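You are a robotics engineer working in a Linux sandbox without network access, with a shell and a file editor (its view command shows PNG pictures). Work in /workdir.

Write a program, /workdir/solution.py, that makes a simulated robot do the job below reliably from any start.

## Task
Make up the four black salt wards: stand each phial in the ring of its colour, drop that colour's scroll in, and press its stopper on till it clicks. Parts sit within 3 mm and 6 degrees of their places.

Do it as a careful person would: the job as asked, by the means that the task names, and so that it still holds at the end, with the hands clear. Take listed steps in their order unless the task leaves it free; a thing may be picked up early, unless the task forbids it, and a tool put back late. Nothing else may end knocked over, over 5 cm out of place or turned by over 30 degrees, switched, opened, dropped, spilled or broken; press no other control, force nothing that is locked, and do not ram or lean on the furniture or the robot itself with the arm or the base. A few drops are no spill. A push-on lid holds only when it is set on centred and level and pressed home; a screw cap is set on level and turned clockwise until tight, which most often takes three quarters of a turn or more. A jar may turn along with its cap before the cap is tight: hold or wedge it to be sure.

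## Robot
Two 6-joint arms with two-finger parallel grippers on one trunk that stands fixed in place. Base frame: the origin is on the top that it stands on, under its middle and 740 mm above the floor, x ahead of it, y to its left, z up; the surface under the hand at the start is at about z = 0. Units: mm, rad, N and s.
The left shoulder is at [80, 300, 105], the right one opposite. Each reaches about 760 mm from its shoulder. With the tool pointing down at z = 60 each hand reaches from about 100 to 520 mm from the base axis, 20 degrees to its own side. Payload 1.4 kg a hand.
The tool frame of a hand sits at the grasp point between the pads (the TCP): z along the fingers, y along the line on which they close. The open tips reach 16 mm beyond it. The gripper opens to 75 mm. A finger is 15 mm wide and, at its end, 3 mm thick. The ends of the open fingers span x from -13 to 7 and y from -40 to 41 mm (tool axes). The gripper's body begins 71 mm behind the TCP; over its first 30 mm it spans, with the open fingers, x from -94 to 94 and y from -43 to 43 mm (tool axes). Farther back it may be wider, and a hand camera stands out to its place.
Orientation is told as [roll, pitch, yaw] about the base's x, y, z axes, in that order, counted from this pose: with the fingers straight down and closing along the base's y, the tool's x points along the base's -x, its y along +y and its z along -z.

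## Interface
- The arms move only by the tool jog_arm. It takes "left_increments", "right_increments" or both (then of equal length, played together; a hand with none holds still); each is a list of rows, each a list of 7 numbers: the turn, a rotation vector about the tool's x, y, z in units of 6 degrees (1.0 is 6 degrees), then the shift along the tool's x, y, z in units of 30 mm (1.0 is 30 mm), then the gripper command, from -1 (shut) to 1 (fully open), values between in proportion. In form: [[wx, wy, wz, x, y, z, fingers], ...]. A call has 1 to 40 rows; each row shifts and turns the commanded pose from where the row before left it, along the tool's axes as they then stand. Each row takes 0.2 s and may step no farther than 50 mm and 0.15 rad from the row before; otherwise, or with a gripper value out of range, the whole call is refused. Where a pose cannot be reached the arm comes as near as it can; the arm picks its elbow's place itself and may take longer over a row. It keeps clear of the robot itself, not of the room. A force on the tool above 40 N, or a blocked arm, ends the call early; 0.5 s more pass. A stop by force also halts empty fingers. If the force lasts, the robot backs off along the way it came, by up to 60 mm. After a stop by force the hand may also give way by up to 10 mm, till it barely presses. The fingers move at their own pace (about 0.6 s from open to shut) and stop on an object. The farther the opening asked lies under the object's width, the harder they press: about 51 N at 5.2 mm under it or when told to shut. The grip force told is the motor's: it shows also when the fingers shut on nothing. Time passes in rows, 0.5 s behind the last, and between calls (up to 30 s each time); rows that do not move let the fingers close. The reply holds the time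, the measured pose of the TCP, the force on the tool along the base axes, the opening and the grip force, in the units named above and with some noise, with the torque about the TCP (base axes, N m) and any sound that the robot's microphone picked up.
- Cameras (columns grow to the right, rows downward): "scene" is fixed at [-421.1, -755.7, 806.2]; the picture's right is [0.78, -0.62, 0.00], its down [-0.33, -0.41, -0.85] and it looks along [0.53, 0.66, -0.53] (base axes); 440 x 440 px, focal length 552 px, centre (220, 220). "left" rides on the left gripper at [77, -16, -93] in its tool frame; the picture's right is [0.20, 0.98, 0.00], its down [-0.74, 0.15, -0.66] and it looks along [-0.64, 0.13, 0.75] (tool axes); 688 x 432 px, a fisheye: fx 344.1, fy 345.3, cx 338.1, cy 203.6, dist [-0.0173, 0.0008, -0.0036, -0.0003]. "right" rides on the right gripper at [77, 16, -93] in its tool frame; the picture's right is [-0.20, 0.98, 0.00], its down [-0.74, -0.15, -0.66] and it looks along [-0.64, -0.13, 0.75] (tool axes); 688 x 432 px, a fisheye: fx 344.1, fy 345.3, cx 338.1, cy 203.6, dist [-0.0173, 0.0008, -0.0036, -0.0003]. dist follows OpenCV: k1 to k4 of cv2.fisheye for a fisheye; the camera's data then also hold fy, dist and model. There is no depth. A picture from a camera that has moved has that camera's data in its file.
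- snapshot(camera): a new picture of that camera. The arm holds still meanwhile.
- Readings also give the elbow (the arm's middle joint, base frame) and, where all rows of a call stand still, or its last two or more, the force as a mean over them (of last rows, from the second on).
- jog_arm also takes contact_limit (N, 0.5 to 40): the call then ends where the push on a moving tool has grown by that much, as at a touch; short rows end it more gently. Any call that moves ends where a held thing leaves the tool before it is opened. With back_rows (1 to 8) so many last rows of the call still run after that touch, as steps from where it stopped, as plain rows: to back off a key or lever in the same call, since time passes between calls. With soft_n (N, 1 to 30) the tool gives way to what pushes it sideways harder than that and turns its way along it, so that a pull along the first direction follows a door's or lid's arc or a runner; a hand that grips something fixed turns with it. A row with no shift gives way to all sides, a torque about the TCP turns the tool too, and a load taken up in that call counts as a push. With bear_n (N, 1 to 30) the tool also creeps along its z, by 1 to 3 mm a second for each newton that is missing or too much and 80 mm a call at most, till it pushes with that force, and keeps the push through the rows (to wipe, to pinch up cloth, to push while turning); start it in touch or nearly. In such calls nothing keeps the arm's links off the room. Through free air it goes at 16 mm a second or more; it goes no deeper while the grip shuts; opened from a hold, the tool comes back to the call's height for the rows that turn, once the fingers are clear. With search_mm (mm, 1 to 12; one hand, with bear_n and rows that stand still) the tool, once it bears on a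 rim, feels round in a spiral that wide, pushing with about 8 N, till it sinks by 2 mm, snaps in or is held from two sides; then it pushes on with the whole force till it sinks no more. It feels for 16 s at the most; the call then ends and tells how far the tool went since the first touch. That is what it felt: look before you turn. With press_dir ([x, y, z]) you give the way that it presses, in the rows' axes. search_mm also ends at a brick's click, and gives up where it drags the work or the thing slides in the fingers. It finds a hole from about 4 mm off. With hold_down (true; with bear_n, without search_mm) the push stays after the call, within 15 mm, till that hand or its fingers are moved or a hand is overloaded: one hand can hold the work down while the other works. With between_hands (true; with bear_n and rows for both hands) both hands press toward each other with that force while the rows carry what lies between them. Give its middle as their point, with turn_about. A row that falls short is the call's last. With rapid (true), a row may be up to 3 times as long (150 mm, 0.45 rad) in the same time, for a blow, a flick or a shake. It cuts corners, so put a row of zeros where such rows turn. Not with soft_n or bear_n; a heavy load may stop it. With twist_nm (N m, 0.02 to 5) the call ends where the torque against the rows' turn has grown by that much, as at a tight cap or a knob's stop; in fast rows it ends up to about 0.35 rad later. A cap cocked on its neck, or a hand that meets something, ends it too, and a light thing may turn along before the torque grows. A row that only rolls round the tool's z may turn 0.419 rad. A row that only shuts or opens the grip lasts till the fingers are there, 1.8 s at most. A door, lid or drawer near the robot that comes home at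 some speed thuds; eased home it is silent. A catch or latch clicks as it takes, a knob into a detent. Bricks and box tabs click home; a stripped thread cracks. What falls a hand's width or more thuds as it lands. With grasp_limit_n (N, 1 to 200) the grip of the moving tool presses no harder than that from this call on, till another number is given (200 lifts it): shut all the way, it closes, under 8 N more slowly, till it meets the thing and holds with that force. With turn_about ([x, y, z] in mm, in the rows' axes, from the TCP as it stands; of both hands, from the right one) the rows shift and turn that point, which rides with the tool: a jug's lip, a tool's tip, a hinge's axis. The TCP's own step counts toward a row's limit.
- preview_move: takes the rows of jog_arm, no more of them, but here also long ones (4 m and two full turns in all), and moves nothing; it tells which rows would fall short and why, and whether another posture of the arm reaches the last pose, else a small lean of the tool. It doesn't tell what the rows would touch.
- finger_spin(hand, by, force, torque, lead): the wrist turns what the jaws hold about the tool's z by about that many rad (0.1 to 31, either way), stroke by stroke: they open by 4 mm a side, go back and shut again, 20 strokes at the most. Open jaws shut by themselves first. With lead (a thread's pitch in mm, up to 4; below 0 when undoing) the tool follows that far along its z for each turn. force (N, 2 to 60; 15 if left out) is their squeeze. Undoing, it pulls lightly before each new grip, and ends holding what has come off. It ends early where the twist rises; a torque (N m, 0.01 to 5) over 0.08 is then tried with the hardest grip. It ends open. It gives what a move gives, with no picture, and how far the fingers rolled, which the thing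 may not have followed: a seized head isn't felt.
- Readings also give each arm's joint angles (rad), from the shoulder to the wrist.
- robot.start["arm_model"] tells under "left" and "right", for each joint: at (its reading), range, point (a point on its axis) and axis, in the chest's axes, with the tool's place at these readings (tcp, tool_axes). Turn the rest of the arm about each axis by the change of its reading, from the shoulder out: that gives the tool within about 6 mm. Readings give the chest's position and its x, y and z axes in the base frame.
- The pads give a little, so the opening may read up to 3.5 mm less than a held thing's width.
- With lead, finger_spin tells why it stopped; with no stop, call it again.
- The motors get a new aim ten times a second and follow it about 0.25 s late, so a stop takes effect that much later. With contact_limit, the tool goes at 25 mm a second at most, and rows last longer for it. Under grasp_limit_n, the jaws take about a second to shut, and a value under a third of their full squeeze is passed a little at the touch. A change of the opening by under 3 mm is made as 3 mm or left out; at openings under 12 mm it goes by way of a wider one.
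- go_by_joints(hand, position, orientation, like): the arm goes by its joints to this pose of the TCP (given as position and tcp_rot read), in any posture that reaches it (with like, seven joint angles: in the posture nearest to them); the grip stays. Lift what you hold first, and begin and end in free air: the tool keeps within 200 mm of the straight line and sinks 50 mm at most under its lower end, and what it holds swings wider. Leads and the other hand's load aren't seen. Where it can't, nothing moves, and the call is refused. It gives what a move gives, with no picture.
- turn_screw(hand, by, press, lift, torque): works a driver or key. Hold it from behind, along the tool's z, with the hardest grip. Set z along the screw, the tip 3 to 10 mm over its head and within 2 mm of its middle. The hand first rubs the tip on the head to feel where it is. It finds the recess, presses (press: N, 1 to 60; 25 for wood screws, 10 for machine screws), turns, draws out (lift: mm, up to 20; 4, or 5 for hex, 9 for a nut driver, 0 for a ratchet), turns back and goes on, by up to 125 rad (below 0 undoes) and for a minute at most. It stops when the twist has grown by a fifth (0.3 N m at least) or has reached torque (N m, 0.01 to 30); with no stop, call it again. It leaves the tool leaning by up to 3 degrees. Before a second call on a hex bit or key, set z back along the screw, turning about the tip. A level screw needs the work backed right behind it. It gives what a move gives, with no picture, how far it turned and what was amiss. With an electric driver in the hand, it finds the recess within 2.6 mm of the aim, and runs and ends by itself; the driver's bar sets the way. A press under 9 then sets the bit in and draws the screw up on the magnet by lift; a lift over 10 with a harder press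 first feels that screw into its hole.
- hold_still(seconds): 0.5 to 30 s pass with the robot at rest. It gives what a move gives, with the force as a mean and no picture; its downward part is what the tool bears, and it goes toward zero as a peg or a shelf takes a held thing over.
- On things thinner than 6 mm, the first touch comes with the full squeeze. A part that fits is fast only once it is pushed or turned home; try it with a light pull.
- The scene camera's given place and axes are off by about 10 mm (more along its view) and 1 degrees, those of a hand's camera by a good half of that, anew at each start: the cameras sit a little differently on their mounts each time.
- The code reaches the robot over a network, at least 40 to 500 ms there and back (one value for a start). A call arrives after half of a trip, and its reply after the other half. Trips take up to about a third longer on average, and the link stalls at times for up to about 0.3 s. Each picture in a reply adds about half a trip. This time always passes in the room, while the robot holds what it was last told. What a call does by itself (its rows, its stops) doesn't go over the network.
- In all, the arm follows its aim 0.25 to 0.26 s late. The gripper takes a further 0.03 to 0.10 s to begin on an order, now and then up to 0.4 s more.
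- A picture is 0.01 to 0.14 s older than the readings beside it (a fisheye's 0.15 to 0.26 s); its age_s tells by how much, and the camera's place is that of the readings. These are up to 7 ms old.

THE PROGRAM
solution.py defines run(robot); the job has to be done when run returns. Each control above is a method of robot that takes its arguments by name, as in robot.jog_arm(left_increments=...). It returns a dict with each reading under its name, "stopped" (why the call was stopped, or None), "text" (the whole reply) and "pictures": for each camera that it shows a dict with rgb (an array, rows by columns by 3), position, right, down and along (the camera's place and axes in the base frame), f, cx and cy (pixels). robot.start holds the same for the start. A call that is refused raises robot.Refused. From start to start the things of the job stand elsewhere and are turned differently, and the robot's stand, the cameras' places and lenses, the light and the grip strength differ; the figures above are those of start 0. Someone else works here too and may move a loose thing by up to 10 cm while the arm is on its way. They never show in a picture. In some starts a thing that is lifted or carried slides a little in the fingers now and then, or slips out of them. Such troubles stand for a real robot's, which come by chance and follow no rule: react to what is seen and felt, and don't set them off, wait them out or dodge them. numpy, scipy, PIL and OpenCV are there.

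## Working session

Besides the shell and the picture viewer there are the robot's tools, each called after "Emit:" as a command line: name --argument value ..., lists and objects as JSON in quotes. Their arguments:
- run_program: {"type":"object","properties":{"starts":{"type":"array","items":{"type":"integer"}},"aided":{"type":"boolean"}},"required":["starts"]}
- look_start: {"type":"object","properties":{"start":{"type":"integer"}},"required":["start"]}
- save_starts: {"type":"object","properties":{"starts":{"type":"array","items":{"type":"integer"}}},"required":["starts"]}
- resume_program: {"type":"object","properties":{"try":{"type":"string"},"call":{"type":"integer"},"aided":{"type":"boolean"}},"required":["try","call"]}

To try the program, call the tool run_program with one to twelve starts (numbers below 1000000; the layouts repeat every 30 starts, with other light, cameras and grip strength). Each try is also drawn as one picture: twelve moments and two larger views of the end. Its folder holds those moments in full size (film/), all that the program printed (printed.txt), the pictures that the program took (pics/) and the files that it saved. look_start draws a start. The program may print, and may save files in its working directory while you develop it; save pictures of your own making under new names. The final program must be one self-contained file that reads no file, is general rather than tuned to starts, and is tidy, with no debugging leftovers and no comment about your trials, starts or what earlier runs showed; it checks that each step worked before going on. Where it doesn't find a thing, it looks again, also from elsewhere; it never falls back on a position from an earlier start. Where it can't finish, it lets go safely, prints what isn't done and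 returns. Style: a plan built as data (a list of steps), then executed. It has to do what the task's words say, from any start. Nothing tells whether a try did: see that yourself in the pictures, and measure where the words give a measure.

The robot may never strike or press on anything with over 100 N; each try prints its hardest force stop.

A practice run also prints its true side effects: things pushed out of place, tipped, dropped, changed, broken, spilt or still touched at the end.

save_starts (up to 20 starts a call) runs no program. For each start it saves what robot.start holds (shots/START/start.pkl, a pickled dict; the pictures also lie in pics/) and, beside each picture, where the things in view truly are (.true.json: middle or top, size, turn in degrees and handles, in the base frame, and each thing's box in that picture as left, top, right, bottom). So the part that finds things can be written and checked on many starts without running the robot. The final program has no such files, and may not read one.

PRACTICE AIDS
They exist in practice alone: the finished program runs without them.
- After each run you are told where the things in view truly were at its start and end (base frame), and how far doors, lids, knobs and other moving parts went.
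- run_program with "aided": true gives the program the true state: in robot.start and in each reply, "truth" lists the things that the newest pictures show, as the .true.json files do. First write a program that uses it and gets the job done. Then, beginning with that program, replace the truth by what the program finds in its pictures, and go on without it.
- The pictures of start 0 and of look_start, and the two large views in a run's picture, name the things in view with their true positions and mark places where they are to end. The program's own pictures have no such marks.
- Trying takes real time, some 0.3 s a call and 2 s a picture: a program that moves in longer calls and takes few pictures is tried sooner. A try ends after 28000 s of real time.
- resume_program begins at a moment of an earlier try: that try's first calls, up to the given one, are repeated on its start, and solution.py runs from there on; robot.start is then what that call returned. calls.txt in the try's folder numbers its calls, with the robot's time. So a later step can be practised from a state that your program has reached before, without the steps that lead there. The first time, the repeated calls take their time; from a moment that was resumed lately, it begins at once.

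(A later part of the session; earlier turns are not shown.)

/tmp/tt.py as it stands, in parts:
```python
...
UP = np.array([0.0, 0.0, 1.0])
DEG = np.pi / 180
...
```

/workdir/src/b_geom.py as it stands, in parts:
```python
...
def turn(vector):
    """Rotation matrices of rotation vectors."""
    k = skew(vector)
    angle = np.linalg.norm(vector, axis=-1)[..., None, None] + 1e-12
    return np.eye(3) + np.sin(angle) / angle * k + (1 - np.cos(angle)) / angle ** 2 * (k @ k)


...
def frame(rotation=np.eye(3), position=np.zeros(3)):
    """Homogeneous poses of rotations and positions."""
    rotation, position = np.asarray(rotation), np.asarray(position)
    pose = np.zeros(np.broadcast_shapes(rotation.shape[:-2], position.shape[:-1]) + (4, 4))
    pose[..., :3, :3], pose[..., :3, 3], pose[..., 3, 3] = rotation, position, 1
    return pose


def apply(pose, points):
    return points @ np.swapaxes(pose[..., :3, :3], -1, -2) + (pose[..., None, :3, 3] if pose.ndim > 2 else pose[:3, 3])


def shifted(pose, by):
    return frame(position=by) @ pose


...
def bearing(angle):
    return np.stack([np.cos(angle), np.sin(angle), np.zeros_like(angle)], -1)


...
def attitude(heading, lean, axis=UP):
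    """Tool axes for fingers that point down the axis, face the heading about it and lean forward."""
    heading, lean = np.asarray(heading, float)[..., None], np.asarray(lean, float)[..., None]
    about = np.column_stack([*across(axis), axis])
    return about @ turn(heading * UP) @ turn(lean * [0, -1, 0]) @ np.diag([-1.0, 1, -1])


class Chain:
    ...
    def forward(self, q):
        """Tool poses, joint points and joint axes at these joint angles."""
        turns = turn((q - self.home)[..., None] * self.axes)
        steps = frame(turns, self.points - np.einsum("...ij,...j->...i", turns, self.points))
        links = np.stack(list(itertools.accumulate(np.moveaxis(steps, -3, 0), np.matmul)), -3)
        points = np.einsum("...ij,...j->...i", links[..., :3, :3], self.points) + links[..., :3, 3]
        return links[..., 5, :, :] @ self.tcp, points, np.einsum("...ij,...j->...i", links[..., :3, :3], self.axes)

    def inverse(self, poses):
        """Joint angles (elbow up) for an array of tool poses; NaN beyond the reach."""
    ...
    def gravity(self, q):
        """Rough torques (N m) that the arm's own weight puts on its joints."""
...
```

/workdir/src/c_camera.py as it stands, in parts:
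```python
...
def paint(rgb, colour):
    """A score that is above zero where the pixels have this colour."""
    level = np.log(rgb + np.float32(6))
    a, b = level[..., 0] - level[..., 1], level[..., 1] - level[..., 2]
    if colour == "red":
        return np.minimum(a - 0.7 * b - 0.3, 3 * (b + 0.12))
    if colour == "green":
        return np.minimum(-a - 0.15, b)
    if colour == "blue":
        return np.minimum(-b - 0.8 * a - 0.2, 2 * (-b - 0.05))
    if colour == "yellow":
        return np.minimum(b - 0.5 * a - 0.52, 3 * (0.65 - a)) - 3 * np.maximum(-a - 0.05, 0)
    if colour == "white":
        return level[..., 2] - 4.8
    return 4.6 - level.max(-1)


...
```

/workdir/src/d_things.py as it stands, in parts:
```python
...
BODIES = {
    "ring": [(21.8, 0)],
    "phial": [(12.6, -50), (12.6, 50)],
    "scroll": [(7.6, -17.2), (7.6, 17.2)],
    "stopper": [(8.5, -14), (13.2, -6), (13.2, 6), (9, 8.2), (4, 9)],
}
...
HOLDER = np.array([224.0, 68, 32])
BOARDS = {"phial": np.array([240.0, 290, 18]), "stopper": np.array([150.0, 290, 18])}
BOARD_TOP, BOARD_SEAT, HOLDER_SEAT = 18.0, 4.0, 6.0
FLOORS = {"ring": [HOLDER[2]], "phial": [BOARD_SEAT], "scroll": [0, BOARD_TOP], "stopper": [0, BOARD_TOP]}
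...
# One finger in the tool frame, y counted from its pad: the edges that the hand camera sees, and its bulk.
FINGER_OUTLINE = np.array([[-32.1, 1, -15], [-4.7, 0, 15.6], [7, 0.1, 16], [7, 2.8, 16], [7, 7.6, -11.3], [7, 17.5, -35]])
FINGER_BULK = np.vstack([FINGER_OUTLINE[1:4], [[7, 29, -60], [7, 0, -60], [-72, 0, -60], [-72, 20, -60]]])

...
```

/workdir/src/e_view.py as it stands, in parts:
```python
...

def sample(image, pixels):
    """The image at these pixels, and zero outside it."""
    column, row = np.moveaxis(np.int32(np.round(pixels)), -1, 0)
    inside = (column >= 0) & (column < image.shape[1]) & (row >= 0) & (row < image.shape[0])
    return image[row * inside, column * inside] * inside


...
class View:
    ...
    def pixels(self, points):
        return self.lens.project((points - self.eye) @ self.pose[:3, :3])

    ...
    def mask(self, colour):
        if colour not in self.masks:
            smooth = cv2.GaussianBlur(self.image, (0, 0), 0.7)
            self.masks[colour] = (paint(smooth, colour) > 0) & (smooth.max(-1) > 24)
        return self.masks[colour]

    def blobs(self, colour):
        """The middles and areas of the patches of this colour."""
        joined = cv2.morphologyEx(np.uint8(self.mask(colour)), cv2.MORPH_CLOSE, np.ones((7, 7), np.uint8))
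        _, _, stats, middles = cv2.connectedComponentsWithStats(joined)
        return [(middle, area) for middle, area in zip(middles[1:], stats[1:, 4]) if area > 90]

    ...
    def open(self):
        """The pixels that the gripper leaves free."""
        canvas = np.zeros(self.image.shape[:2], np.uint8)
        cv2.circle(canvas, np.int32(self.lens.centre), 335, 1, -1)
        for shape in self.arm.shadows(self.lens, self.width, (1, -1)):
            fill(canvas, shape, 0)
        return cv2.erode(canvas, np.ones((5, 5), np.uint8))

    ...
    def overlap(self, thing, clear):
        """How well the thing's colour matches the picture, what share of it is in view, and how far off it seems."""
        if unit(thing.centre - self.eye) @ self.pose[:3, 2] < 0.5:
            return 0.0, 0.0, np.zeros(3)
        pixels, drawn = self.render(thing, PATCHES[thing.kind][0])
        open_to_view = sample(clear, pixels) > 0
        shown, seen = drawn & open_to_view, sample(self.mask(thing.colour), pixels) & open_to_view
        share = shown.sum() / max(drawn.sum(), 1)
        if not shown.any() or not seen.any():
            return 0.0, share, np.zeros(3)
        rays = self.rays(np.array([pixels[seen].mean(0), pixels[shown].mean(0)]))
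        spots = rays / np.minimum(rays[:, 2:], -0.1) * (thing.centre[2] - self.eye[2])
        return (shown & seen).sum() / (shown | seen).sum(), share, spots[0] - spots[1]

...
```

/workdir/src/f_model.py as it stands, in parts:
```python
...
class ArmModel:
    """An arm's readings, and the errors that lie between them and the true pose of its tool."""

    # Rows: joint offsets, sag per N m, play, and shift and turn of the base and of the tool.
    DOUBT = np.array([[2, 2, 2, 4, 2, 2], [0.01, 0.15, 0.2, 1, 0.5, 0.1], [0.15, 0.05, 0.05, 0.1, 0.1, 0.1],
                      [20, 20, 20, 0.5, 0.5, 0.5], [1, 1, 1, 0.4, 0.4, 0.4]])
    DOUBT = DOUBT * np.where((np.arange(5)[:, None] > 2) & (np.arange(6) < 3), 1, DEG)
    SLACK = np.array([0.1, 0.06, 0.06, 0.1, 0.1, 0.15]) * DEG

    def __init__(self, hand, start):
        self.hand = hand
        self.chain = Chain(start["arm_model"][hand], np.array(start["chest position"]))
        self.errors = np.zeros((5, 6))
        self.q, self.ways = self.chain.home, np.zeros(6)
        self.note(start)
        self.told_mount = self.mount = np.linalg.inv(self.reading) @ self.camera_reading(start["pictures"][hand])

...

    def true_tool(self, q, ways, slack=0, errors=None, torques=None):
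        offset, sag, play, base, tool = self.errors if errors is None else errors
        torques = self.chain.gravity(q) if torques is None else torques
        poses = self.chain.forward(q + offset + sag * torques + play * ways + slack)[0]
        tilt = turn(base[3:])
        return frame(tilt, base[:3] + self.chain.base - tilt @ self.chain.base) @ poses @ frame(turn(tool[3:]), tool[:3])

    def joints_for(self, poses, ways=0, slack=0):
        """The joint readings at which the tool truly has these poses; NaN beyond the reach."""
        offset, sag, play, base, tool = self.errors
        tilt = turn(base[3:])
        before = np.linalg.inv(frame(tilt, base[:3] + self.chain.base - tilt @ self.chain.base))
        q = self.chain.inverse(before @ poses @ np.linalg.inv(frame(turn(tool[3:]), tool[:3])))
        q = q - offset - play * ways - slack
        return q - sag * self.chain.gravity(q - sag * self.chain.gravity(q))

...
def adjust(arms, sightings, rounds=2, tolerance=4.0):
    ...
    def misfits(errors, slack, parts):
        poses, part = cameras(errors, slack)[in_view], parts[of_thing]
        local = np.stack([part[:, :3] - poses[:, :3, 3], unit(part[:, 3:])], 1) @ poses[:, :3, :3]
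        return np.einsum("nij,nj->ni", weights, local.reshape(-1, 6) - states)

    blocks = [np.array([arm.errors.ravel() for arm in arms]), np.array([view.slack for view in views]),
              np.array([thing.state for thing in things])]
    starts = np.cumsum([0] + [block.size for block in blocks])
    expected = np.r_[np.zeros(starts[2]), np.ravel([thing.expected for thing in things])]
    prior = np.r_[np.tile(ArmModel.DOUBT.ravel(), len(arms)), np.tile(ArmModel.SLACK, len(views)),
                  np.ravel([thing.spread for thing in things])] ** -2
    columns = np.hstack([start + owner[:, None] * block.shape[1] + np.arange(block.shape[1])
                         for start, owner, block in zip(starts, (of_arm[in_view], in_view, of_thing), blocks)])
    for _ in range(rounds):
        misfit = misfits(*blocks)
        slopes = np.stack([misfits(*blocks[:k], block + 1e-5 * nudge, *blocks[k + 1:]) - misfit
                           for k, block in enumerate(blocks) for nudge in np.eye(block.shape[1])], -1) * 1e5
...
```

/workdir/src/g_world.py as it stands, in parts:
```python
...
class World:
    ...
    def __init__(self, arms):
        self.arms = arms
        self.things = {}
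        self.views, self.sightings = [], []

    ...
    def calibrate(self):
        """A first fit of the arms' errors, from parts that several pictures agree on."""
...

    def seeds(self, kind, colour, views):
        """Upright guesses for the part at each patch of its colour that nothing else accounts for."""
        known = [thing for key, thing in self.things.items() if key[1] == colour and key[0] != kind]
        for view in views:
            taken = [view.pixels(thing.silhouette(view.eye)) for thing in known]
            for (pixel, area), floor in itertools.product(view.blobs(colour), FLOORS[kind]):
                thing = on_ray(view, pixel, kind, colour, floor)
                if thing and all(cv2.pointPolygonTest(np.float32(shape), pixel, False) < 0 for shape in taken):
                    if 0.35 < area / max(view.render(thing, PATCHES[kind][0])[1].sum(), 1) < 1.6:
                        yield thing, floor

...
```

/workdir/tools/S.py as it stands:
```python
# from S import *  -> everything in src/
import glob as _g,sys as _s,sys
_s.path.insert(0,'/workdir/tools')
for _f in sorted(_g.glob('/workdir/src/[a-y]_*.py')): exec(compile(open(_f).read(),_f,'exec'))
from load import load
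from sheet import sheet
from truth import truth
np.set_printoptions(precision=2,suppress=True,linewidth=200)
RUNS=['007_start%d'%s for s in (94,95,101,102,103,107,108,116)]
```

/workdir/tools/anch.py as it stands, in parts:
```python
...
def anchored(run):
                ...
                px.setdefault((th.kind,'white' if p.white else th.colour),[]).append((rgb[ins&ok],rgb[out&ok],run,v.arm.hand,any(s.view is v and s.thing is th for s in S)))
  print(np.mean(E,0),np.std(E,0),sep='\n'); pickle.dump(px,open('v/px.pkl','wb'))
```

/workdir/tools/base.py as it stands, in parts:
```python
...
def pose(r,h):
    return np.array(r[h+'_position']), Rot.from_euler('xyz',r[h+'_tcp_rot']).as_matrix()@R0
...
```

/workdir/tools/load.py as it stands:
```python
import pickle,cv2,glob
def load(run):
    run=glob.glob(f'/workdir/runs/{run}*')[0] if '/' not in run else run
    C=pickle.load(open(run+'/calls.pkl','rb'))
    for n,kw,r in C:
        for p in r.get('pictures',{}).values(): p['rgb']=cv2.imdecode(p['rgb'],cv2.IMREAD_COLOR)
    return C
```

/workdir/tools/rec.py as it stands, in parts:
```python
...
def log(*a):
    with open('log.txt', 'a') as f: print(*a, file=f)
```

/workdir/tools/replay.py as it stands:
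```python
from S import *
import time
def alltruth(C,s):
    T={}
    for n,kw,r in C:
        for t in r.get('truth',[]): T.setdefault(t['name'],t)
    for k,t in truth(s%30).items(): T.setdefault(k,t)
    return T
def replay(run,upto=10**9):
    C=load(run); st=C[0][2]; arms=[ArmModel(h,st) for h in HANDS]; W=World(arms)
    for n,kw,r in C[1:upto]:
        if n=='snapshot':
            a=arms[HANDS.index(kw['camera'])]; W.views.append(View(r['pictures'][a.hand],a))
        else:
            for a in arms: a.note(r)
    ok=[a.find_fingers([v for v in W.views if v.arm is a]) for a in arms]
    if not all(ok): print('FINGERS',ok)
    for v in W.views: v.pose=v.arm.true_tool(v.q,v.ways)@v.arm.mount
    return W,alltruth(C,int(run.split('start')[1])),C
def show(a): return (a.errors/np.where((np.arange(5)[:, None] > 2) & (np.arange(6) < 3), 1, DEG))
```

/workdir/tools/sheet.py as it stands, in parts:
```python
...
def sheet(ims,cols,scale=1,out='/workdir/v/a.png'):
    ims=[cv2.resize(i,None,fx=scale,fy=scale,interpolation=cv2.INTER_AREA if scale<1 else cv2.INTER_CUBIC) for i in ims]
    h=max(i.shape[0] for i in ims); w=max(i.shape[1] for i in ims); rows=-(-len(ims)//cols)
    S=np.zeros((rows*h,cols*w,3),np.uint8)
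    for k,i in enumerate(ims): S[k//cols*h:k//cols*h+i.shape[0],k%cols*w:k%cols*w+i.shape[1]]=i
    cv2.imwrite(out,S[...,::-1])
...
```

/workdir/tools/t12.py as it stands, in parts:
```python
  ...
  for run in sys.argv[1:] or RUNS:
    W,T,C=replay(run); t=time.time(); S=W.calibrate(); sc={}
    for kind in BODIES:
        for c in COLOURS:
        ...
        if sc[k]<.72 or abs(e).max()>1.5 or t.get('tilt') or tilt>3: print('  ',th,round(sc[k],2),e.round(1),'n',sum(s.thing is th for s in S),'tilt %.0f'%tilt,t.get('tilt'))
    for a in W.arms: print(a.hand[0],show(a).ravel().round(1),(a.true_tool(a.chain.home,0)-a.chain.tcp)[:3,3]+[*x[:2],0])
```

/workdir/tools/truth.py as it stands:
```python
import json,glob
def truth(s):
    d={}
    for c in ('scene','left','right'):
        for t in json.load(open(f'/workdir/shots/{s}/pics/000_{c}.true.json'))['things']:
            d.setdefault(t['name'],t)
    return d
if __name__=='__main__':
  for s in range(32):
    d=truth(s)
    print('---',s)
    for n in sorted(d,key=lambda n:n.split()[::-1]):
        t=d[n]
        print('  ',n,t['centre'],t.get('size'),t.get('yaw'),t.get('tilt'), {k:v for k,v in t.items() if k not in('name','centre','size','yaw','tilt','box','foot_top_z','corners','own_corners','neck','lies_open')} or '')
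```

```bash
cd /workdir
python3 - <<'E'
import sys; sys.path.insert(0,'tools')
from S import *
import pickle
px=pickle.load(open('v/px.pkl','rb'))
for (k,c),L in sorted(px.items()):
    L=[l for l in L if len(l[0])>10 and len(l[1])>10]
    I=np.array([np.median(paint(l[0],c)) for l in L]); O=np.array([np.median(paint(l[1],c)) for l in L])
    print('%8s %6s'%(k,c),len(L),'in',np.percentile(I,[0,5,25,50,95]),'out',np.percentile(O,[5,50,95,100]),'diff',np.percentile(I-O,[0,5,50]),'sighted %.2f'%np.mean([l[4] for l in L]))
S=np.full((700,1400,3),255,np.uint8)
for (k,c),L in px.items():
    for l in L:
        if len(l[0])<10: continue
        for j,(P,col) in enumerate(((l[0],dict(red=(255,0,0),green=(0,160,0),blue=(0,0,255),yellow=(200,170,0),white=(255,0,255))[c]),(l[1],(90,90,90)))):
            if not len(P): continue
            m=np.log(np.median(P,0)+6.); a,b=m[0]-m[1],m[1]-m[2]
            mk=dict(ring=cv2.MARKER_SQUARE,phial=cv2.MARKER_TRIANGLE_UP,scroll=cv2.MARKER_CROSS,stopper=cv2.MARKER_TILTED_CROSS)[k]
            cv2.drawMarker(S,(int(280+a*200),int(450-b*200)),col,mk,6)
            if c in('yellow','white') or j: cv2.drawMarker(S,(int(750+(m[1]-3.5)*300),int(600-(b-.5*a)*350)),col,mk,6)
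for t in np.arange(-1,2.1,.5):
    cv2.putText(S,str(t),(int(280+t*200),690),0,.4,(0,0,0)); cv2.putText(S,str(t),(2,int(450-t*200)),0,.4,(0,0,0)); cv2.putText(S,str(t),(720,int(600-t*350)),0,.4,(0,0,0))
cv2.line(S,(750,int(600-.52*350)),(1400,int(600-.52*350)),(0,0,0))
sheet([S],1)
E
```

```text
   phial   blue 40 in [0.33 0.38 0.43 0.52 0.7 ] out [-0.89 -0.69 -0.51 -0.4 ] diff [0.75 0.99 1.25] sighted 1.00
   phial  green 40 in [-0.12  0.32  0.38  0.41  0.54] out [-0.32 -0.28 -0.2  -0.16] diff [0.14 0.52 0.7 ] sighted 0.97
   phial    red 44 in [0.75 0.76 0.77 0.8  0.84] out [-0.42 -0.38 -0.33 -0.3 ] diff [1.13 1.13 1.17] sighted 1.00
   phial  white 146 in [-0.04  0.26  0.4   0.52  0.71] out [-0.53 -0.15  0.32  0.59] diff [0.14 0.3  0.63] sighted 0.99
   phial yellow 27 in [0.54 0.62 0.7  0.76 0.92] out [-0.33 -0.27 -0.19 -0.18] diff [0.81 0.9  1.05] sighted 1.00
    ring   blue 44 in [0.23 0.32 0.41 0.44 0.68] out [-0.47 -0.34 -0.23 -0.21] diff [0.47 0.65 0.82] sighted 1.00
    ring  green 45 in [0.25 0.27 0.32 0.36 0.49] out [-0.27 -0.16 -0.12 -0.12] diff [0.46 0.47 0.53] sighted 1.00
    ring    red 39 in [0.29 0.32 0.38 0.51 0.72] out [-0.39 -0.36 -0.3  -0.3 ] diff [0.64 0.68 0.88] sighted 1.00
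    ring yellow 36 in [-0.11 -0.07  0.03  0.19  0.63] out [-0.48 -0.42 -0.39 -0.37] diff [0.33 0.36 0.63] sighted 0.89
  scroll   blue 38 in [0.01 0.03 0.11 0.17 0.54] out [-0.92 -0.74 -0.63 -0.62] diff [0.72 0.75 0.98] sighted 1.00
  scroll  green 39 in [0.05 0.06 0.1  0.14 0.35] out [-0.46 -0.33 -0.23 -0.23] diff [0.33 0.34 0.53] sighted 1.00
  scroll    red 43 in [0.17 0.22 0.4  0.47 0.62] out [-0.38 -0.28 -0.22 -0.21] diff [0.48 0.5  0.76] sighted 1.00
  scroll yellow 32 in [0.09 0.14 0.3  0.45 0.55] out [-0.35 -0.29 -0.23 -0.19] diff [0.39 0.41 0.71] sighted 0.97
 stopper   blue 26 in [0.36 0.37 0.51 0.59 0.74] out [-0.96 -0.73 -0.67 -0.66] diff [1.08 1.15 1.35] sighted 1.00
 stopper  green 24 in [0.33 0.33 0.38 0.4  0.48] out [-0.41 -0.35 -0.3  -0.3 ] diff [0.64 0.64 0.78] sighted 1.00
 stopper    red 28 in [0.56 0.59 0.68 0.72 0.8 ] out [-0.35 -0.31 -0.24 -0.24] diff [0.87 0.9  1.01] sighted 1.00
 stopper yellow 19 in [0.16 0.19 0.2  0.23 0.65] out [-0.38 -0.26 -0.22 -0.22] diff [0.38 0.42 0.62] sighted 1.00
```

View /workdir/v/a.png

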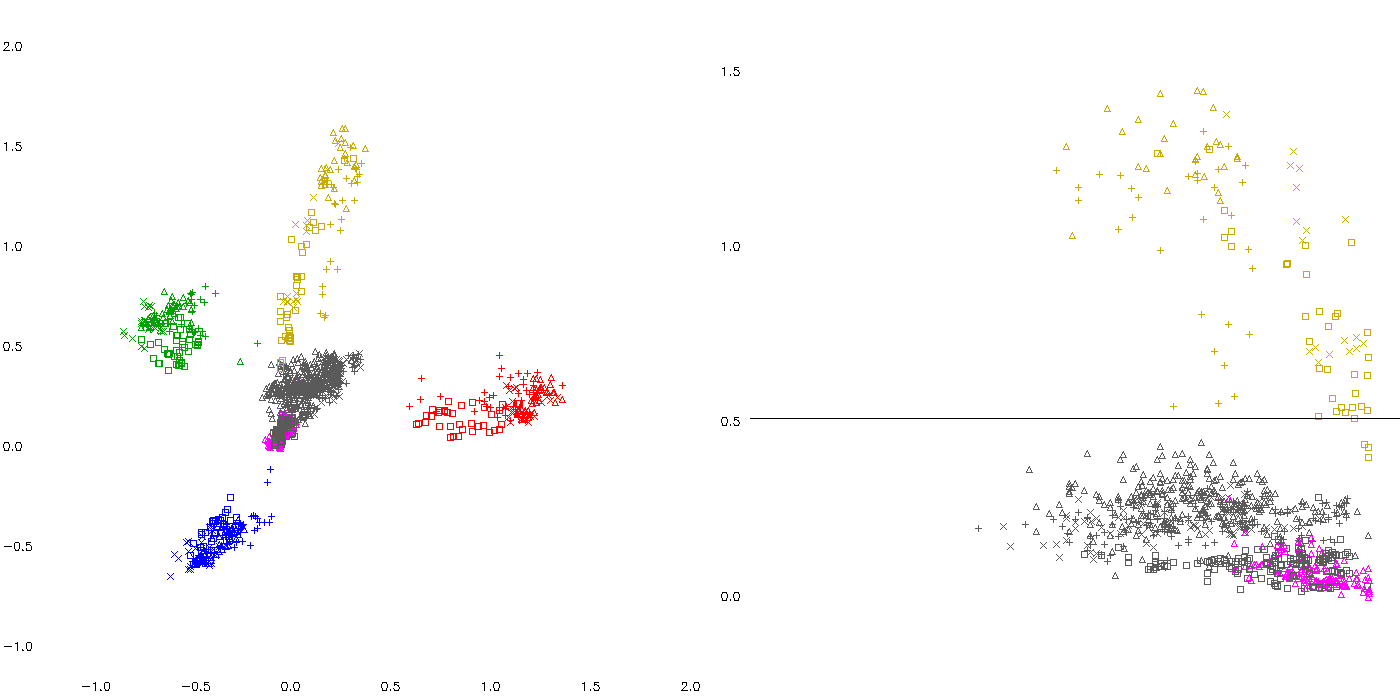

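```bash
cd /workdir && cat > tools/ed.py <<'E'
def rep(f,a,b,n=1):
    f='/workdir/src/'+f if '/' not in f else f
    s=open(f).read(); assert s.count(a)>=1,('not found',f,a[:60]); assert n==0 or s.count(a)==n,('count',s.count(a),a[:60]); open(f,'w').write(s.replace(a,b))
def between(f,a,b,new):
    f='/workdir/src/'+f; s=open(f).read(); i=s.index(a); j=s.index(b,i+1) if b else len(s); open(f,'w').write(s[:i]+new+s[j:])
E
python3 - <<'E'
import sys; sys.path.insert(0,'tools')
from ed import *
rep('c_camera.py','''        return np.minimum(b - 0.5 * a - 0.52, 3 * (0.65 - a)) - 3 * np.maximum(-a - 0.05, 0)
''','''        glare = np.clip(0.5 * (level[..., 1] - 5.2), 0, 0.15)
        return np.minimum(b - 0.5 * a - 0.52 + glare, 3 * (0.65 - a)) - 3 * np.maximum(-a - 0.08, 0)
''')
rep('e_view.py','''(smooth.max(-1) > 24)
''','''(smooth.max(-1) > 24)
            if colour == "yellow":
                self.masks[colour] &= cv2.dilate(np.uint8(self.mask("green")), np.ones((7, 7), np.uint8)) == 0
''')
rep('e_view.py','''        joined = cv2.morphologyEx(np.uint8(self.mask(colour)), cv2.MORPH_CLOSE, np.ones((7, 7), np.uint8))
        _, _, stats, middles = cv2.connectedComponentsWithStats(joined)
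''','''        _, _, stats, middles = cv2.connectedComponentsWithStats(np.uint8(joined(self.mask(colour), 4)))
''')
rep('e_view.py','''        shown, seen = drawn & open_to_view, sample(self.mask(thing.colour), pixels) & open_to_view
''','''        seen = joined(sample(self.mask(thing.colour), pixels), 700 / np.linalg.norm(thing.centre - self.eye))
        shown, seen = drawn & open_to_view, seen & open_to_view
''')
rep('e_view.py','''def sample(image''','''def joined(mask, reach):
    """The mask with its narrow gaps closed."""
    disc = cv2.getStructuringElement(cv2.MORPH_ELLIPSE, (2 * round(reach) + 1,) * 2)
    return cv2.morphologyEx(np.uint8(mask), cv2.MORPH_CLOSE, disc) > 0


def sample(image''')
rep('d_things.py','''FINGER_OUTLINE = np.array([[-32.1, 1, -15], [-4.7, 0, 15.6], [7, 0.1, 16], [7, 2.8, 16], [7, 7.6, -11.3], [7, 17.5, -35]])
''','''FINGER_OUTLINE = np.array([[-32.8, 1, -15], [-5.4, 0, 15.6], [6.3, 0.1, 16], [6.3, 2.8, 16], [6.3, 7.6, -11.3],
                           [6.3, 17.5, -35]])
''')
between('f_model.py','    # Rows: joint offsets','    def __init__','''    # Rows: joint offsets, sag per N m, play, and shift and turn of the base and of the tool (mm and degrees).
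    UNITS = np.where((np.arange(5)[:, None] > 2) & (np.arange(6) < 3), 1, DEG)
    USUAL = UNITS * [[0, 0.3, 0, 0.3, 0, 0], [0, 0, 0, 0.6, 0.3, 0], [-0.15, 0, 0, 0, 0, 0],
                     [1, 0, 1, 0, -0.9, 0], [0, 0.3, 0, 0, 0, 0]]
    DOUBT = UNITS * [[1, 1, 1.5, 4, 2.5, 2.5], [0.01, 0.15, 0.2, 0.5, 0.5, 0.1], [0.07, 0.04, 0.04, 0.08, 0.08, 0.08],
                     [1.5, 1.5, 2, 0.3, 0.6, 0.1], [0.6, 0.6, 0.6, 0.4, 0.4, 0.4]]
    SLACK = np.array([0.08, 0.05, 0.05, 0.08, 0.1, 0.1]) * DEG

''')
rep('f_model.py','''        self.errors = np.zeros((5, 6))
''','''        self.errors = self.USUAL
        self.ready = self.chain.inverse(frame(attitude(0, 0), self.chain.base + [338, 0, 120])[None])[0]
        self.ready_torques, self.ready_tcp = self.chain.gravity(self.ready), self.chain.forward(self.ready)[0][:3, 3]
''')
between('f_model.py','    def true_tool','        q = q - offset','''    def footing(self, errors):
        """The true pose of the arm's base, given that the tool's position reads about right in the ready pose."""
        offset, sag, _, base, _ = errors
        tilt, tcp = turn(base[3:]), self.chain.forward(self.ready + offset + sag * self.ready_torques)[0][:3, 3]
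        return frame(tilt, base[:3] + self.ready_tcp - tilt @ tcp)

    def true_tool(self, q, ways, slack=0, errors=None, torques=None):
        offset, sag, play, _, tool = errors = self.errors if errors is None else errors
        torques = self.chain.gravity(q) if torques is None else torques
        poses = self.chain.forward(q + offset + sag * torques + play * ways + slack)[0]
        return self.footing(errors) @ poses @ frame(turn(tool[3:]), tool[:3])

    def joints_for(self, poses, ways=0, slack=0):
        """The joint readings at which the tool truly has these poses; NaN beyond the reach."""
        offset, sag, play, _, tool = self.errors
        flange = np.linalg.inv(frame(turn(tool[3:]), tool[:3]))
        q = self.chain.inverse(np.linalg.inv(self.footing(self.errors)) @ poses @ flange)
''')
rep('f_model.py','''np.r_[np.zeros(starts[2]), np.ravel([thing.expected for thing in things])]''','''np.r_[np.tile(ArmModel.USUAL.ravel(), len(arms)), np.zeros(blocks[1].size),
                     np.ravel([thing.expected for thing in things])]''')
E
python3 tools/anch.py | sed 's/  */ /g' | grep -v '^[lr] '; cat > tools/t14.py <<'E'
from replay import *
ims=[]
for run in RUNS:
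    W,T,C=replay(run); W.calibrate()
    X,Y=np.meshgrid(np.arange(700,90,-4.),np.arange(650,-750,-4.),indexing='ij'); P=np.stack([X,Y,X*0+18],-1)
    L=[]
    for v in W.views:
        u=v.pixels(P); ok=(sample(v.open,u)>0)&(np.linalg.norm(P-v.eye,axis=-1)<560)
        im=cv2.remap(v.image,np.float32(u[...,0]),np.float32(u[...,1]),cv2.INTER_LINEAR); l=np.log(np.float32(im)+6)
        L.append(np.where(ok[...,None],np.stack([l[...,0]-l[...,1],l[...,1]-l[...,2],l[...,2]],-1),np.nan))
    import warnings; warnings.simplefilter('ignore')
    M=np.nanmedian(L,0); a,b=M[...,0],M[...,1]
    ims.append(np.uint8(np.nan_to_num(np.clip(np.stack([a*500,b*400,(M[...,2]-4)*160],-1),0,255))))
    ims.append(np.uint8(np.nan_to_num(np.clip(np.stack([(b-a)*600+60]*3,-1),0,255))))
sheet(ims,4,1.3)
E
python3 tools/t14.py
```

```text
007_start94 100 misfit [1.33 3.3 5.4 ] slack [0.02 0.02 0.01 0.04 0.03 0.02] dev [0.39 0.52 0.11 0.03 0.01 0. ]
007_start95 107 misfit [1.66 3.5 5.55] slack [0.03 0.01 0.01 0.03 0.05 0.03] dev [0.51 0.54 0.14 0.02 0.01 0. ]
007_start101 106 misfit [1.79 3.44 7.54] slack [0.02 0.01 0.01 0.02 0.05 0.03] dev [0.29 1.03 0.17 0.02 0.01 0. ]
007_start102 100 misfit [1.27 3.35 5.56] slack [0.03 0.01 0.01 0.04 0.05 0.03] dev [0.64 0.36 0.08 0.02 0.01 0. ]
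007_start103 103 misfit [1.41 3.24 9.54] slack [0.03 0.02 0.02 0.02 0.06 0.03] dev [0.59 0.39 0.06 0.02 0.01 0. ]
007_start107 92 misfit [ 1.73 3.92 10.02] slack [0.02 0.01 0.01 0.02 0.03 0.04] dev [0.26 0.89 0.05 0.01 0.01 0. ]
007_start108 90 misfit [1.68 3.66 5.4 ] slack [0.03 0.02 0.01 0.03 0.04 0.03] dev [0.35 1.19 0.07 0.02 0.01 0. ]
007_start116 104 misfit [1.83 3.9 9.66] slack [0.04 0.02 0.01 0.03 0.04 0.04] dev [0.41 0.45 0.08 0.03 0.01 0. ]
[[ 0.08 0.37 -0.16 0.7 0.04 0.59]
 [ 0. 0.03 -0.01 0.54 0.38 -0. ]
 [-0.14 -0.01 -0.01 -0.02 -0.01 -0.02]
 [ 0.15 -0.12 0.86 0.07 -0.9 0. ]
 [-0.08 0.35 0.02 0.12 -0.16 -0.03]]
[[0.42 0.41 0.61 2.43 1.33 2.01]
 [0. 0.02 0.06 0.12 0.14 0. ]
 [0.02 0.01 0.01 0.02 0.04 0.02]
 [0.54 0.46 0.6 0.14 0.39 0. ]
 [0.13 0.16 0.11 0.1 0.11 0.05]]
```

View /workdir/v/a.png

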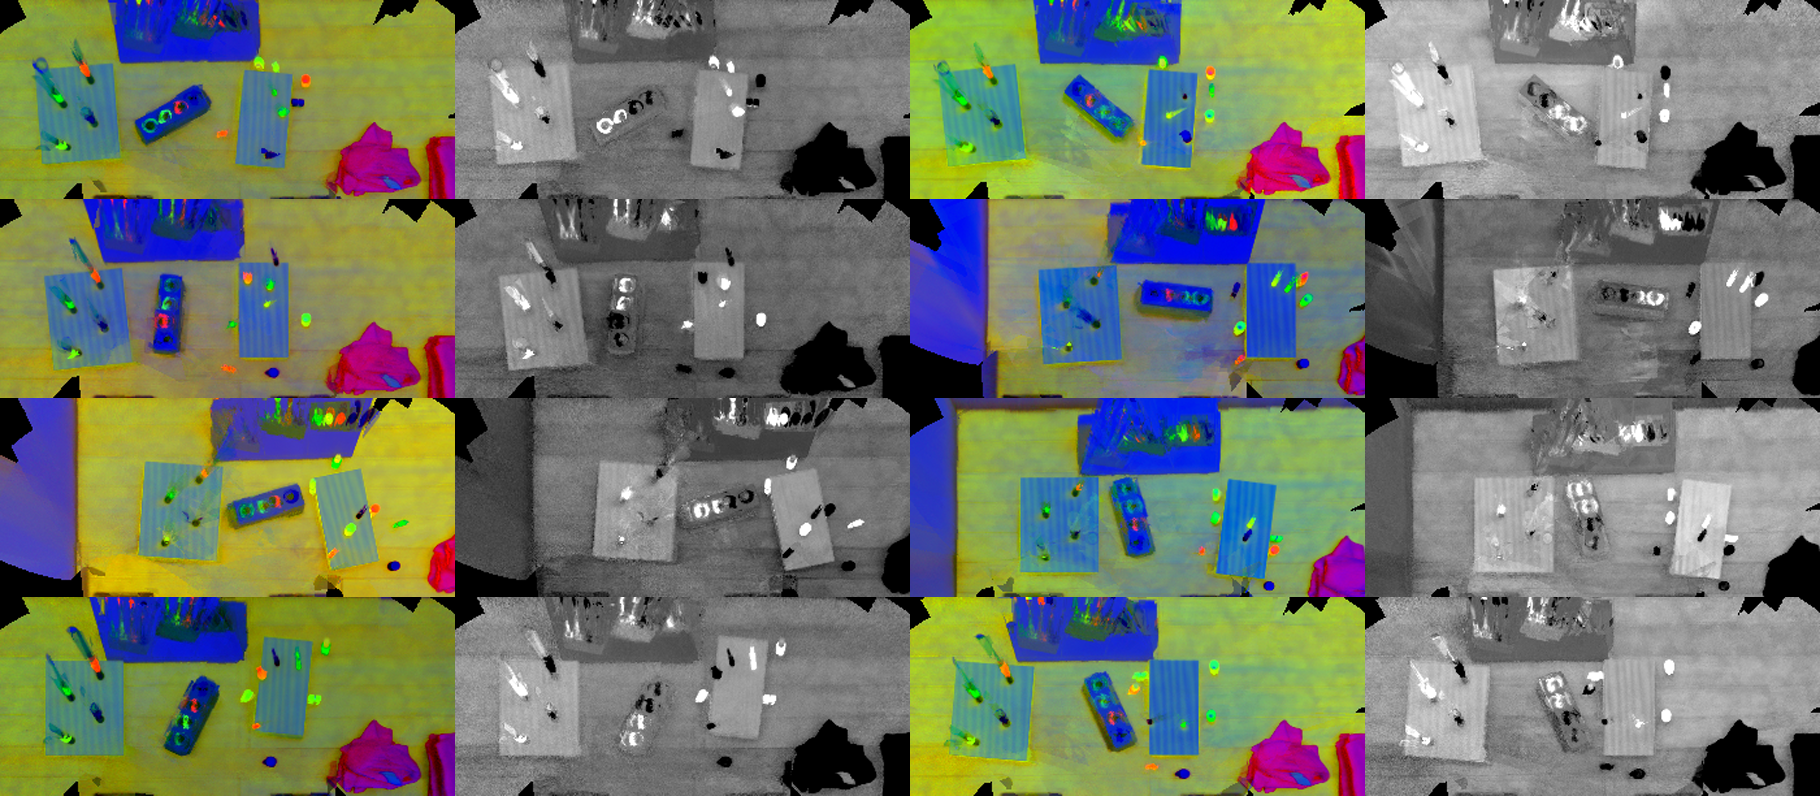

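```bash
cd /workdir && cat > src/h_space.py <<'E'
# ---------------------------------------------------------------- free space

@dataclass
class Box:
    pose: np.ndarray
    size: np.ndarray

    def distance(self, points):
        beyond = abs((points - self.pose[:3, 3]) @ self.pose[:3, :3]) - self.size / 2
        return np.linalg.norm(np.maximum(beyond, 0), axis=-1) + np.minimum(beyond.max(-1), 0)


@dataclass
class Rod:
    centre: np.ndarray
    axis: np.ndarray
    radius: float
    length: float

    @classmethod
    def round(cls, thing):
        radii, heights = np.transpose(BODIES[thing.kind])
        return cls(thing.centre + thing.axis * (heights.min() + heights.max()) / 2, thing.axis, radii.max(), np.ptp(heights))

    def distance(self, points):
        offset = points - self.centre
        along = offset @ self.axis
        out = np.sqrt(np.maximum((offset ** 2).sum(-1) - along ** 2, 0)) - self.radius
        over = abs(along) - self.length / 2
        return np.hypot(np.maximum(out, 0), np.maximum(over, 0)) + np.minimum(np.maximum(out, over), 0)

    def balls(self):
        reach = max(self.length / 2 - 0.6 * self.radius, 0)
        heights = np.linspace(-reach, reach, int(2 * reach / self.radius) + 2)
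        return np.array([[*(self.centre + height * self.axis), self.radius] for height in heights])


def hand_balls(width):
    """Balls (x, y, z, radius) that fill the gripper and its camera, in the tool frame."""
    balls = []
    for z, radius in ((14.6, 1.5), (10.5, 2), (5.5, 2.4), (-0.5, 2.9), (-8, 3.6), (-17, 5), (-29, 7.5), (-44, 11)):
        near, far = 6.3 - radius, -5.4 - 0.9 * (15.6 - z) + 1.3 * radius
        for x in np.linspace(near, far, int((near - far) / max(2 * radius, 6)) + 2):
            balls += [[x, side * (width / 2 + radius), z, radius] for side in (1, -1)]
    reach = max(30, width / 2 + 12)
    balls += [[x, y, -57, 17] for x in (-80, -56, -32, -8) for y in (-reach, 0, reach)]
    balls += [[-44, 0, -95, 36], [-44, 0, -135, 40], [10, 0, -130, 14], [38, 0, -122, 14], [80, 12, -98, 21], [80, -12, -98, 21]]
    return np.array(balls)


def arm_balls(arm, q, width, load=None):
    """The middles and radii of balls that fill an arm and its load, for an array of joint angles."""
    balls = hand_balls(width) if load is None else np.vstack([hand_balls(width), Rod.round(load).balls()])
    joints = arm.chain.forward(q)[1]
    links = [joints[:, k] + share * (joints[:, k + 1] - joints[:, k]) for k in (1, 2) for share in (0.25, 0.5, 0.75, 1)]
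    links = np.stack(links + [joints[:, 4], joints[:, 5]], 1)
    return np.hstack([apply(arm.true_tool(q, 0), balls[:, :3]), links]), np.r_[balls[:, 3], np.full(links.shape[1], 50)]


def mosaic(views, grid):
    """The table's colour from above, as the logarithms of red over green and of green over blue."""
    layers = []
    for view in views:
        pixels = np.float32(view.pixels(grid))
        level = np.log(cv2.remap(view.image, pixels, None, cv2.INTER_LINEAR) + np.float32(6))
        unseen = (sample(view.open, pixels) == 0) | (np.linalg.norm(grid - view.eye, axis=-1) > 560)
        layers.append(np.where(unseen[..., None], np.nan, level[..., :2] - level[..., 1:]))
    layers = np.sort(layers, 0)
    middle = np.maximum(np.isfinite(layers).sum(0, keepdims=True) - 1, 0) // 2
    return np.moveaxis(np.take_along_axis(layers, middle, 0)[0], -1, 0)


def best_fit(layer, grid, template, yaws):
    """Where a template, a function of the offset from its middle, fits a map best, and how well."""
    steps = np.arange(-75, 76) * (grid[1, 0, 0] - grid[0, 0, 0])
    offsets = np.stack(np.meshgrid(steps, steps, [0], indexing="ij"), -1)[:, :, 0]
    fits = []
    for yaw in yaws:
        kernel = np.float32(template(offsets @ turn(yaw * UP)))
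        match = cv2.filter2D(np.float32(layer), -1, kernel / kernel[kernel > 0].sum(), borderType=cv2.BORDER_CONSTANT)
        fits.append((match.max(), frame(turn(yaw * UP), grid.reshape(-1, 3)[match.argmax()])))
    return max(fits, key=lambda fit: fit[0])


def find_furniture(views):
    """The two boards and the leaflet, as far as the pictures show them."""
    grid = np.stack(np.meshgrid(np.arange(60, 720, 3.0), np.arange(-750, 690, 3.0), [BOARD_TOP], indexing="ij"), -1)[:, :, 0]
    redness, yellowness = mosaic(views, grid)
    paper = (yellowness < 0.17) & (abs(redness) < 0.12)
    pale = np.nan_to_num(np.clip((np.nanmedian(redness[yellowness > 0.25]) - redness) / 0.12, 0, 1)) * ~paper
    found = {}

    def step(distance):
        return np.clip(-distance / 2, -1, 1) * (abs(distance) < 10)

    for name, size in BOARDS.items():
        rim = Box(np.eye(4), size + 1e3 * UP)
        score, pose = best_fit(pale, grid, lambda p: step(rim.distance(p)), np.arange(0, 180, 1.5) * DEG)
        if score > 0.3:
            found[name] = Box(shifted(pose, -UP * size[2] / 2), size)
            pale *= found[name].distance(grid) > 6
    score, pose = best_fit(paper, grid, lambda p: step(-p[..., 0]) * (abs(p[..., 1]) < LEAFLET[1] / 2), np.arange(-30, 30) * DEG)
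    if score > 0.3:
        middle = frame(turn([0, LEAFLET_LEAN, 0])) @ frame(position=[LEAFLET[0] / 2, 0, LEAFLET[2] / 2 - BOARD_TOP])
        found["leaflet"] = Box(pose @ middle, LEAFLET)
    return found
E
python3 - <<'E'
import sys; sys.path.insert(0,'tools')
from ed import *
rep('d_things.py','''BOARDS = {"phial": np.array([240.0, 290, 18]), "stopper": np.array([150.0, 290, 18])}
''','''BOARDS = {"phial board": np.array([290.0, 240, 18]), "stopper board": np.array([290.0, 150, 18])}
LEAFLET, LEAFLET_LEAN = np.array([40.0, 430, 282]), 20 * DEG
''')
rep('g_world.py','''        self.things = {}
''','''        self.things, self.furniture = {}, {}
''')
rep('g_world.py','''                if thing and all(cv2.pointPolygonTest(np.float32(shape), pixel, False) < 0 for shape in taken):
''','''                if thing is None or self.behind_leaflet(view.eye, thing.centre):
                    continue
                if all(cv2.pointPolygonTest(np.float32(shape), pixel, False) < 0 for shape in taken):
''')
rep('g_world.py','''    def seeds(self''','''    def behind_leaflet(self, eye, point):
        line = np.linspace(eye, point, 40)
        return "leaflet" in self.furniture and self.furniture["leaflet"].distance(line).min() < -3

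    def seeds(self''')
rep('tools/t12.py','''S=W.calibrate(); sc={}
    for kind in BODIES:''','''S=W.calibrate(); sc={}; W.furniture=find_furniture(W.views)
    for n,b in W.furniture.items():
        tt=T.get(n if n!='leaflet' else 'ward set leaflet'); 
        if tt and n=='leaflet': print('    leaflet foot',apply(b.pose,np.array([-20,0,-141.]))-tt['centre']+96.5*bearing((tt['yaw']+90)*DEG),end=' ')
        elif tt: print('    ',n,b.pose[:3,3]-tt['centre'],end=' ')
        if tt: print('%.1f'%((np.arctan2(b.pose[1,0],b.pose[0,0])/DEG-tt['yaw']-90+90)%180-90),end=';')
    print()
    for kind in('ring','phial','stopper','scroll'):''')
rep('tools/t12.py',"    for a in W.arms: print","    if 0: print")
E
python3 tools/t12.py 2>&1 | sed 's/  */ /g'
```

```text
 phial board [0. 2. 0.] 0.5; stopper board [1. 1. 0.] 0.5; leaflet foot [ -24.67 -5.42 -131.91] 0.0;
007_start94 8.9s 1.4s 104 misfit [1.46 3.1 4.56] gauge [-1.18 1.4 0.48]
 red phial 0.85 [0.3 3.9 0.2] n 6 tilt 0 0
 green phial 0.73 [-0.2 3.7 0.1] n 4 tilt 0 0
 blue phial 0.81 [-0.3 3.6 0.1] n 7 tilt 0 0
 yellow phial 0.86 [-0.4 4.4 0.1] n 4 tilt 0 0
 yellow stopper 0.75 [ 2.8 -1. -0.2] n 5 tilt 83 90
 blue scroll 0.82 [-0.5 -0.1 0.2] n 8 tilt 93 90
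 MISSING ('scroll', 'yellow') 0.47 {'name': 'yellow scroll', 'centre': [485.0, -196.0, 18.0], 'size': [16.0, 16.0, 36.0], 'yaw': -26.0, 'tilt': 0, 'foot_top_z': [0.0, 36.0]}
 phial board [3. 2. 0.] -0.0; stopper board [ 2. -1. 0.] -0.5; leaflet foot [ -18.67 -5.68 -131.91] 1.0;
007_start95 9.9s 1.3s 93 misfit [ 1.55 3.58 12.2 ] gauge [-1.87 -0.05 -0.17]
 red phial 0.82 [0.3 1.6 0. ] n 6 tilt 1 0
 green phial 0.67 [ 0. 1.9 -0. ] n 4 tilt 0 0
 blue phial 0.76 [-0.3 1.8 0.3] n 6 tilt 0 0
 yellow phial 0.81 [-0.4 2.2 0.1] n 4 tilt 0 0
 red stopper 0.89 [-0.4 -1.5 -0.3] n 8 tilt 1 0
 green stopper 0.53 [ -90.6 -156.6 -2.8] n 3 tilt 88 131
 blue stopper 0.8 [ 1.4 -2.5 -0.1] n 3 tilt 58 0
 MISSING ('scroll', 'green') 0 {'name': 'green scroll', 'centre': [418.0, -275.0, 18.0], 'size': [16.0, 16.0, 36.0], 'yaw': -179.0, 'tilt': 0, 'foot_top_z': [0.0, 36.0]}
 MISSING ('scroll', 'blue') 0.5 {'name': 'blue scroll', 'centre': [399.0, -192.0, 36.0], 'size': [16.0, 16.0, 36.0], 'yaw': -84.0, 'tilt': 0, 'foot_top_z': [18.0, 54.0]}
 phial board [1. 1. 0.] -0.0; stopper board [0. 0. 0.] 0.0; leaflet foot [ -25.67 -1.42 -131.91] 0.0;
007_start101 9.8s 1.5s 106 misfit [1.57 3.1 7.67] gauge [-1.4 1.02 0.12]
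 red ring 0.65 [0. 0. 0.] n 7 tilt 0 None
 yellow ring 0.64 [0. 0. 0.] n 6 tilt 0 None
 red phial 0.86 [-0.2 2.7 0.1] n 5 tilt 0 0
 green phial 0.82 [ 0.5 3.6 -0.1] n 5 tilt 0 0
 blue phial 0.83 [-0.1 3. 0.1] n 6 tilt 0 0
 yellow phial 0.85 [-0.6 3.7 0.4] n 3 tilt 0 0
 green scroll 0.55 [-0.2 0.2 0.1] n 10 tilt 0 0
 blue scroll 0.6 [ 1.1 -0.9 0.4] n 8 tilt 1 0
 phial board [0. 1. 0.] -1.0; stopper board [ 0. -3. 0.] 1.5; leaflet foot [ -25.66 10.11 -131.91] -1.0;
007_start102 11.2s 1.6s 105 misfit [1.27 3.14 6.74] gauge [-2.24 0.53 1.01]
 red phial 0.84 [-0. 1.9 0. ] n 10 tilt 0 0
 green phial 0.78 [0.2 1.8 0.1] n 8 tilt 0 0
 blue phial 0.79 [-0.1 1.6 -0.2] n 10 tilt 0 0
 yellow phial 0.85 [-0.8 1.7 -0.2] n 5 tilt 0 0
 red stopper 0.75 [-0.4 -1.5 0.4] n 5 tilt 62 63
 yellow stopper 0.82 [ 1. -2. 0.7] n 6 tilt 58 0
 green scroll 0.72 [ 0.1 -0.4 0.1] n 8 tilt 1 0
 phial board [3. 0. 0.] -0.5; stopper board [0. 0. 0.] 1.0; leaflet foot [-223.37 135.78 -131.91] 17.0;
007_start103 11.8s 0.9s 58 misfit [1.07 2.05 9.44] gauge [-1.29 -0.68 0.78]
 MISSING ('ring', 'red') 0.17 {}
 MISSING ('ring', 'green') 0.2 {}
 MISSING ('ring', 'blue') 0.13 {}
 MISSING ('ring', 'yellow') 0.18 {}
 green phial 0.66 [-0.2 -0.7 -0. ] n 9 tilt 0 0
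 MISSING ('phial', 'blue') 0.38 {'name': 'blue phial', 'centre': [314.0, 49.0, 54.0], 'size': [25.0, 25.0, 100.0], 'yaw': -94.0, 'tilt': 0, 'foot_top_z': [4.0, 104.0]}
 MISSING ('stopper', 'green') 0.43 {'name': 'green stopper', 'centre': [513.0, -387.0, 12.0], 'size': [27.0, 27.0, 23.0], 'yaw': -53.0, 'tilt': 180, 'foot_top_z': [0.0, 23.0]}
 MISSING ('scroll', 'green') 0.4 {'name': 'green scroll', 'centre': [313.0, -579.0, 18.0], 'size': [16.0, 16.0, 36.0], 'yaw': 64.0, 'tilt': 0, 'foot_top_z': [0.0, 36.0]}
 blue scroll 0.57 [ 0.3 0.4 -0. ] n 8 tilt 1 0
 phial board [2. 1. 0.] 0.0; stopper board [ 4. -4. 0.] -0.5; leaflet foot [ -18.67 0.58 -131.91] 0.0;
007_start107 12.6s 1.6s 109 misfit [1.87 3.97 9.52] gauge [-1.41 1.38 -0.59]
 red phial 0.84 [0.5 2.6 0.1] n 10 tilt 0 0
 green phial 0.75 [0.3 3.2 0.1] n 9 tilt 0 0
 blue phial 0.53 [-0.1 3.2 -0.1] n 6 tilt 0 0
 yellow phial 0.77 [-0.2 4. -0.1] n 4 tilt 0 0
 green stopper 0.87 [ 0.3 0.3 -0.4] n 6 tilt 65 63
 blue stopper 0.68 [ 1.1 -2.3 -0.4] n 2 tilt 48 0
 yellow stopper 0.83 [-0.2 0.5 0.3] n 7 tilt 89 90
 green scroll 0.62 [-0.6 -0.2 1. ] n 5 tilt 82 90
 blue scroll 0.66 [-0.3 -0.6 0.1] n 6 tilt 1 0
 phial board [0. 2. 0.] 0.0; stopper board [ 2. -3. 0.] 0.0; leaflet foot [ 181.34 -404. -131.91] 0.0;
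007_start108 11.2s 1.4s 102 misfit [ 1.83 3.72 11.67] gauge [-1.76 1.14 -0.23]
 red phial 0.87 [0.1 4.2 0.4] n 5 tilt 0 0
 green phial 0.78 [0. 4.4 0. ] n 4 tilt 0 0
 blue phial 0.83 [-0.3 4.5 0.1] n 6 tilt 0 0
 yellow phial 0.67 [-0.3 4.7 0. ] n 5 tilt 0 0
 green stopper 0.67 [-69. 87.5 21.4] n 7 tilt 88 180
 blue stopper 0.9 [-1.9 -0.3 -0.1] n 5 tilt 0 0
 yellow stopper 0.87 [-0.1 0.4 0.2] n 7 tilt 90 90
 MISSING ('scroll', 'green') 0.46 {'name': 'green scroll', 'centre': [482.0, -265.0, 36.0], 'size': [16.0, 16.0, 36.0], 'yaw': -116.0, 'tilt': 0, 'foot_top_z': [18.0, 54.0]}
 yellow scroll 0.82 [-1.8 -0.3 0.5] n 7 tilt 87 90
 phial board [1. 4. 0.] 0.5; stopper board [ 3. -3. 0.] 0.0; leaflet foot [ -19.66 -8. -131.91] 0.0;
007_start116 9.4s 1.4s 104 misfit [1.73 3.49 9.29] gauge [-1.98 -0.45 -0.7 ]
 red phial 0.84 [-0.3 2.2 0.7] n 5 tilt 0 0
 green phial 0.72 [0.2 2.2 0.3] n 5 tilt 0 0
 blue phial 0.72 [0.2 2.5 0. ] n 6 tilt 0 0
 yellow phial 0.61 [-0.1 2.6 -0.3] n 6 tilt 0 0
 red stopper 0.59 [-238.7 -50.7 0.7] n 3 tilt 87 180
 green stopper 0.86 [-0.4 -2.8 -0.6] n 6 tilt 0 0
 blue stopper 0.85 [-1.9 -1.4 -0.1] n 5 tilt 0 0
 yellow stopper 0.89 [ 0.7 -3.5 -0.7] n 7 tilt 1 0
 MISSING ('scroll', 'red') 0.47 {'name': 'red scroll', 'centre': [179.0, -91.0, 18.0], 'size': [16.0, 16.0, 36.0], 'yaw': -166.0, 'tilt': 0, 'foot_top_z': [0.0, 36.0]}
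 green scroll 0.55 [-0.4 -2. 0.3] n 6 tilt 0 0
 blue scroll 0.61 [-0.2 -1. 0.2] n 10 tilt 0 0
 yellow scroll 0.75 [1.5 0.3 0.2] n 7 tilt 93 90
```

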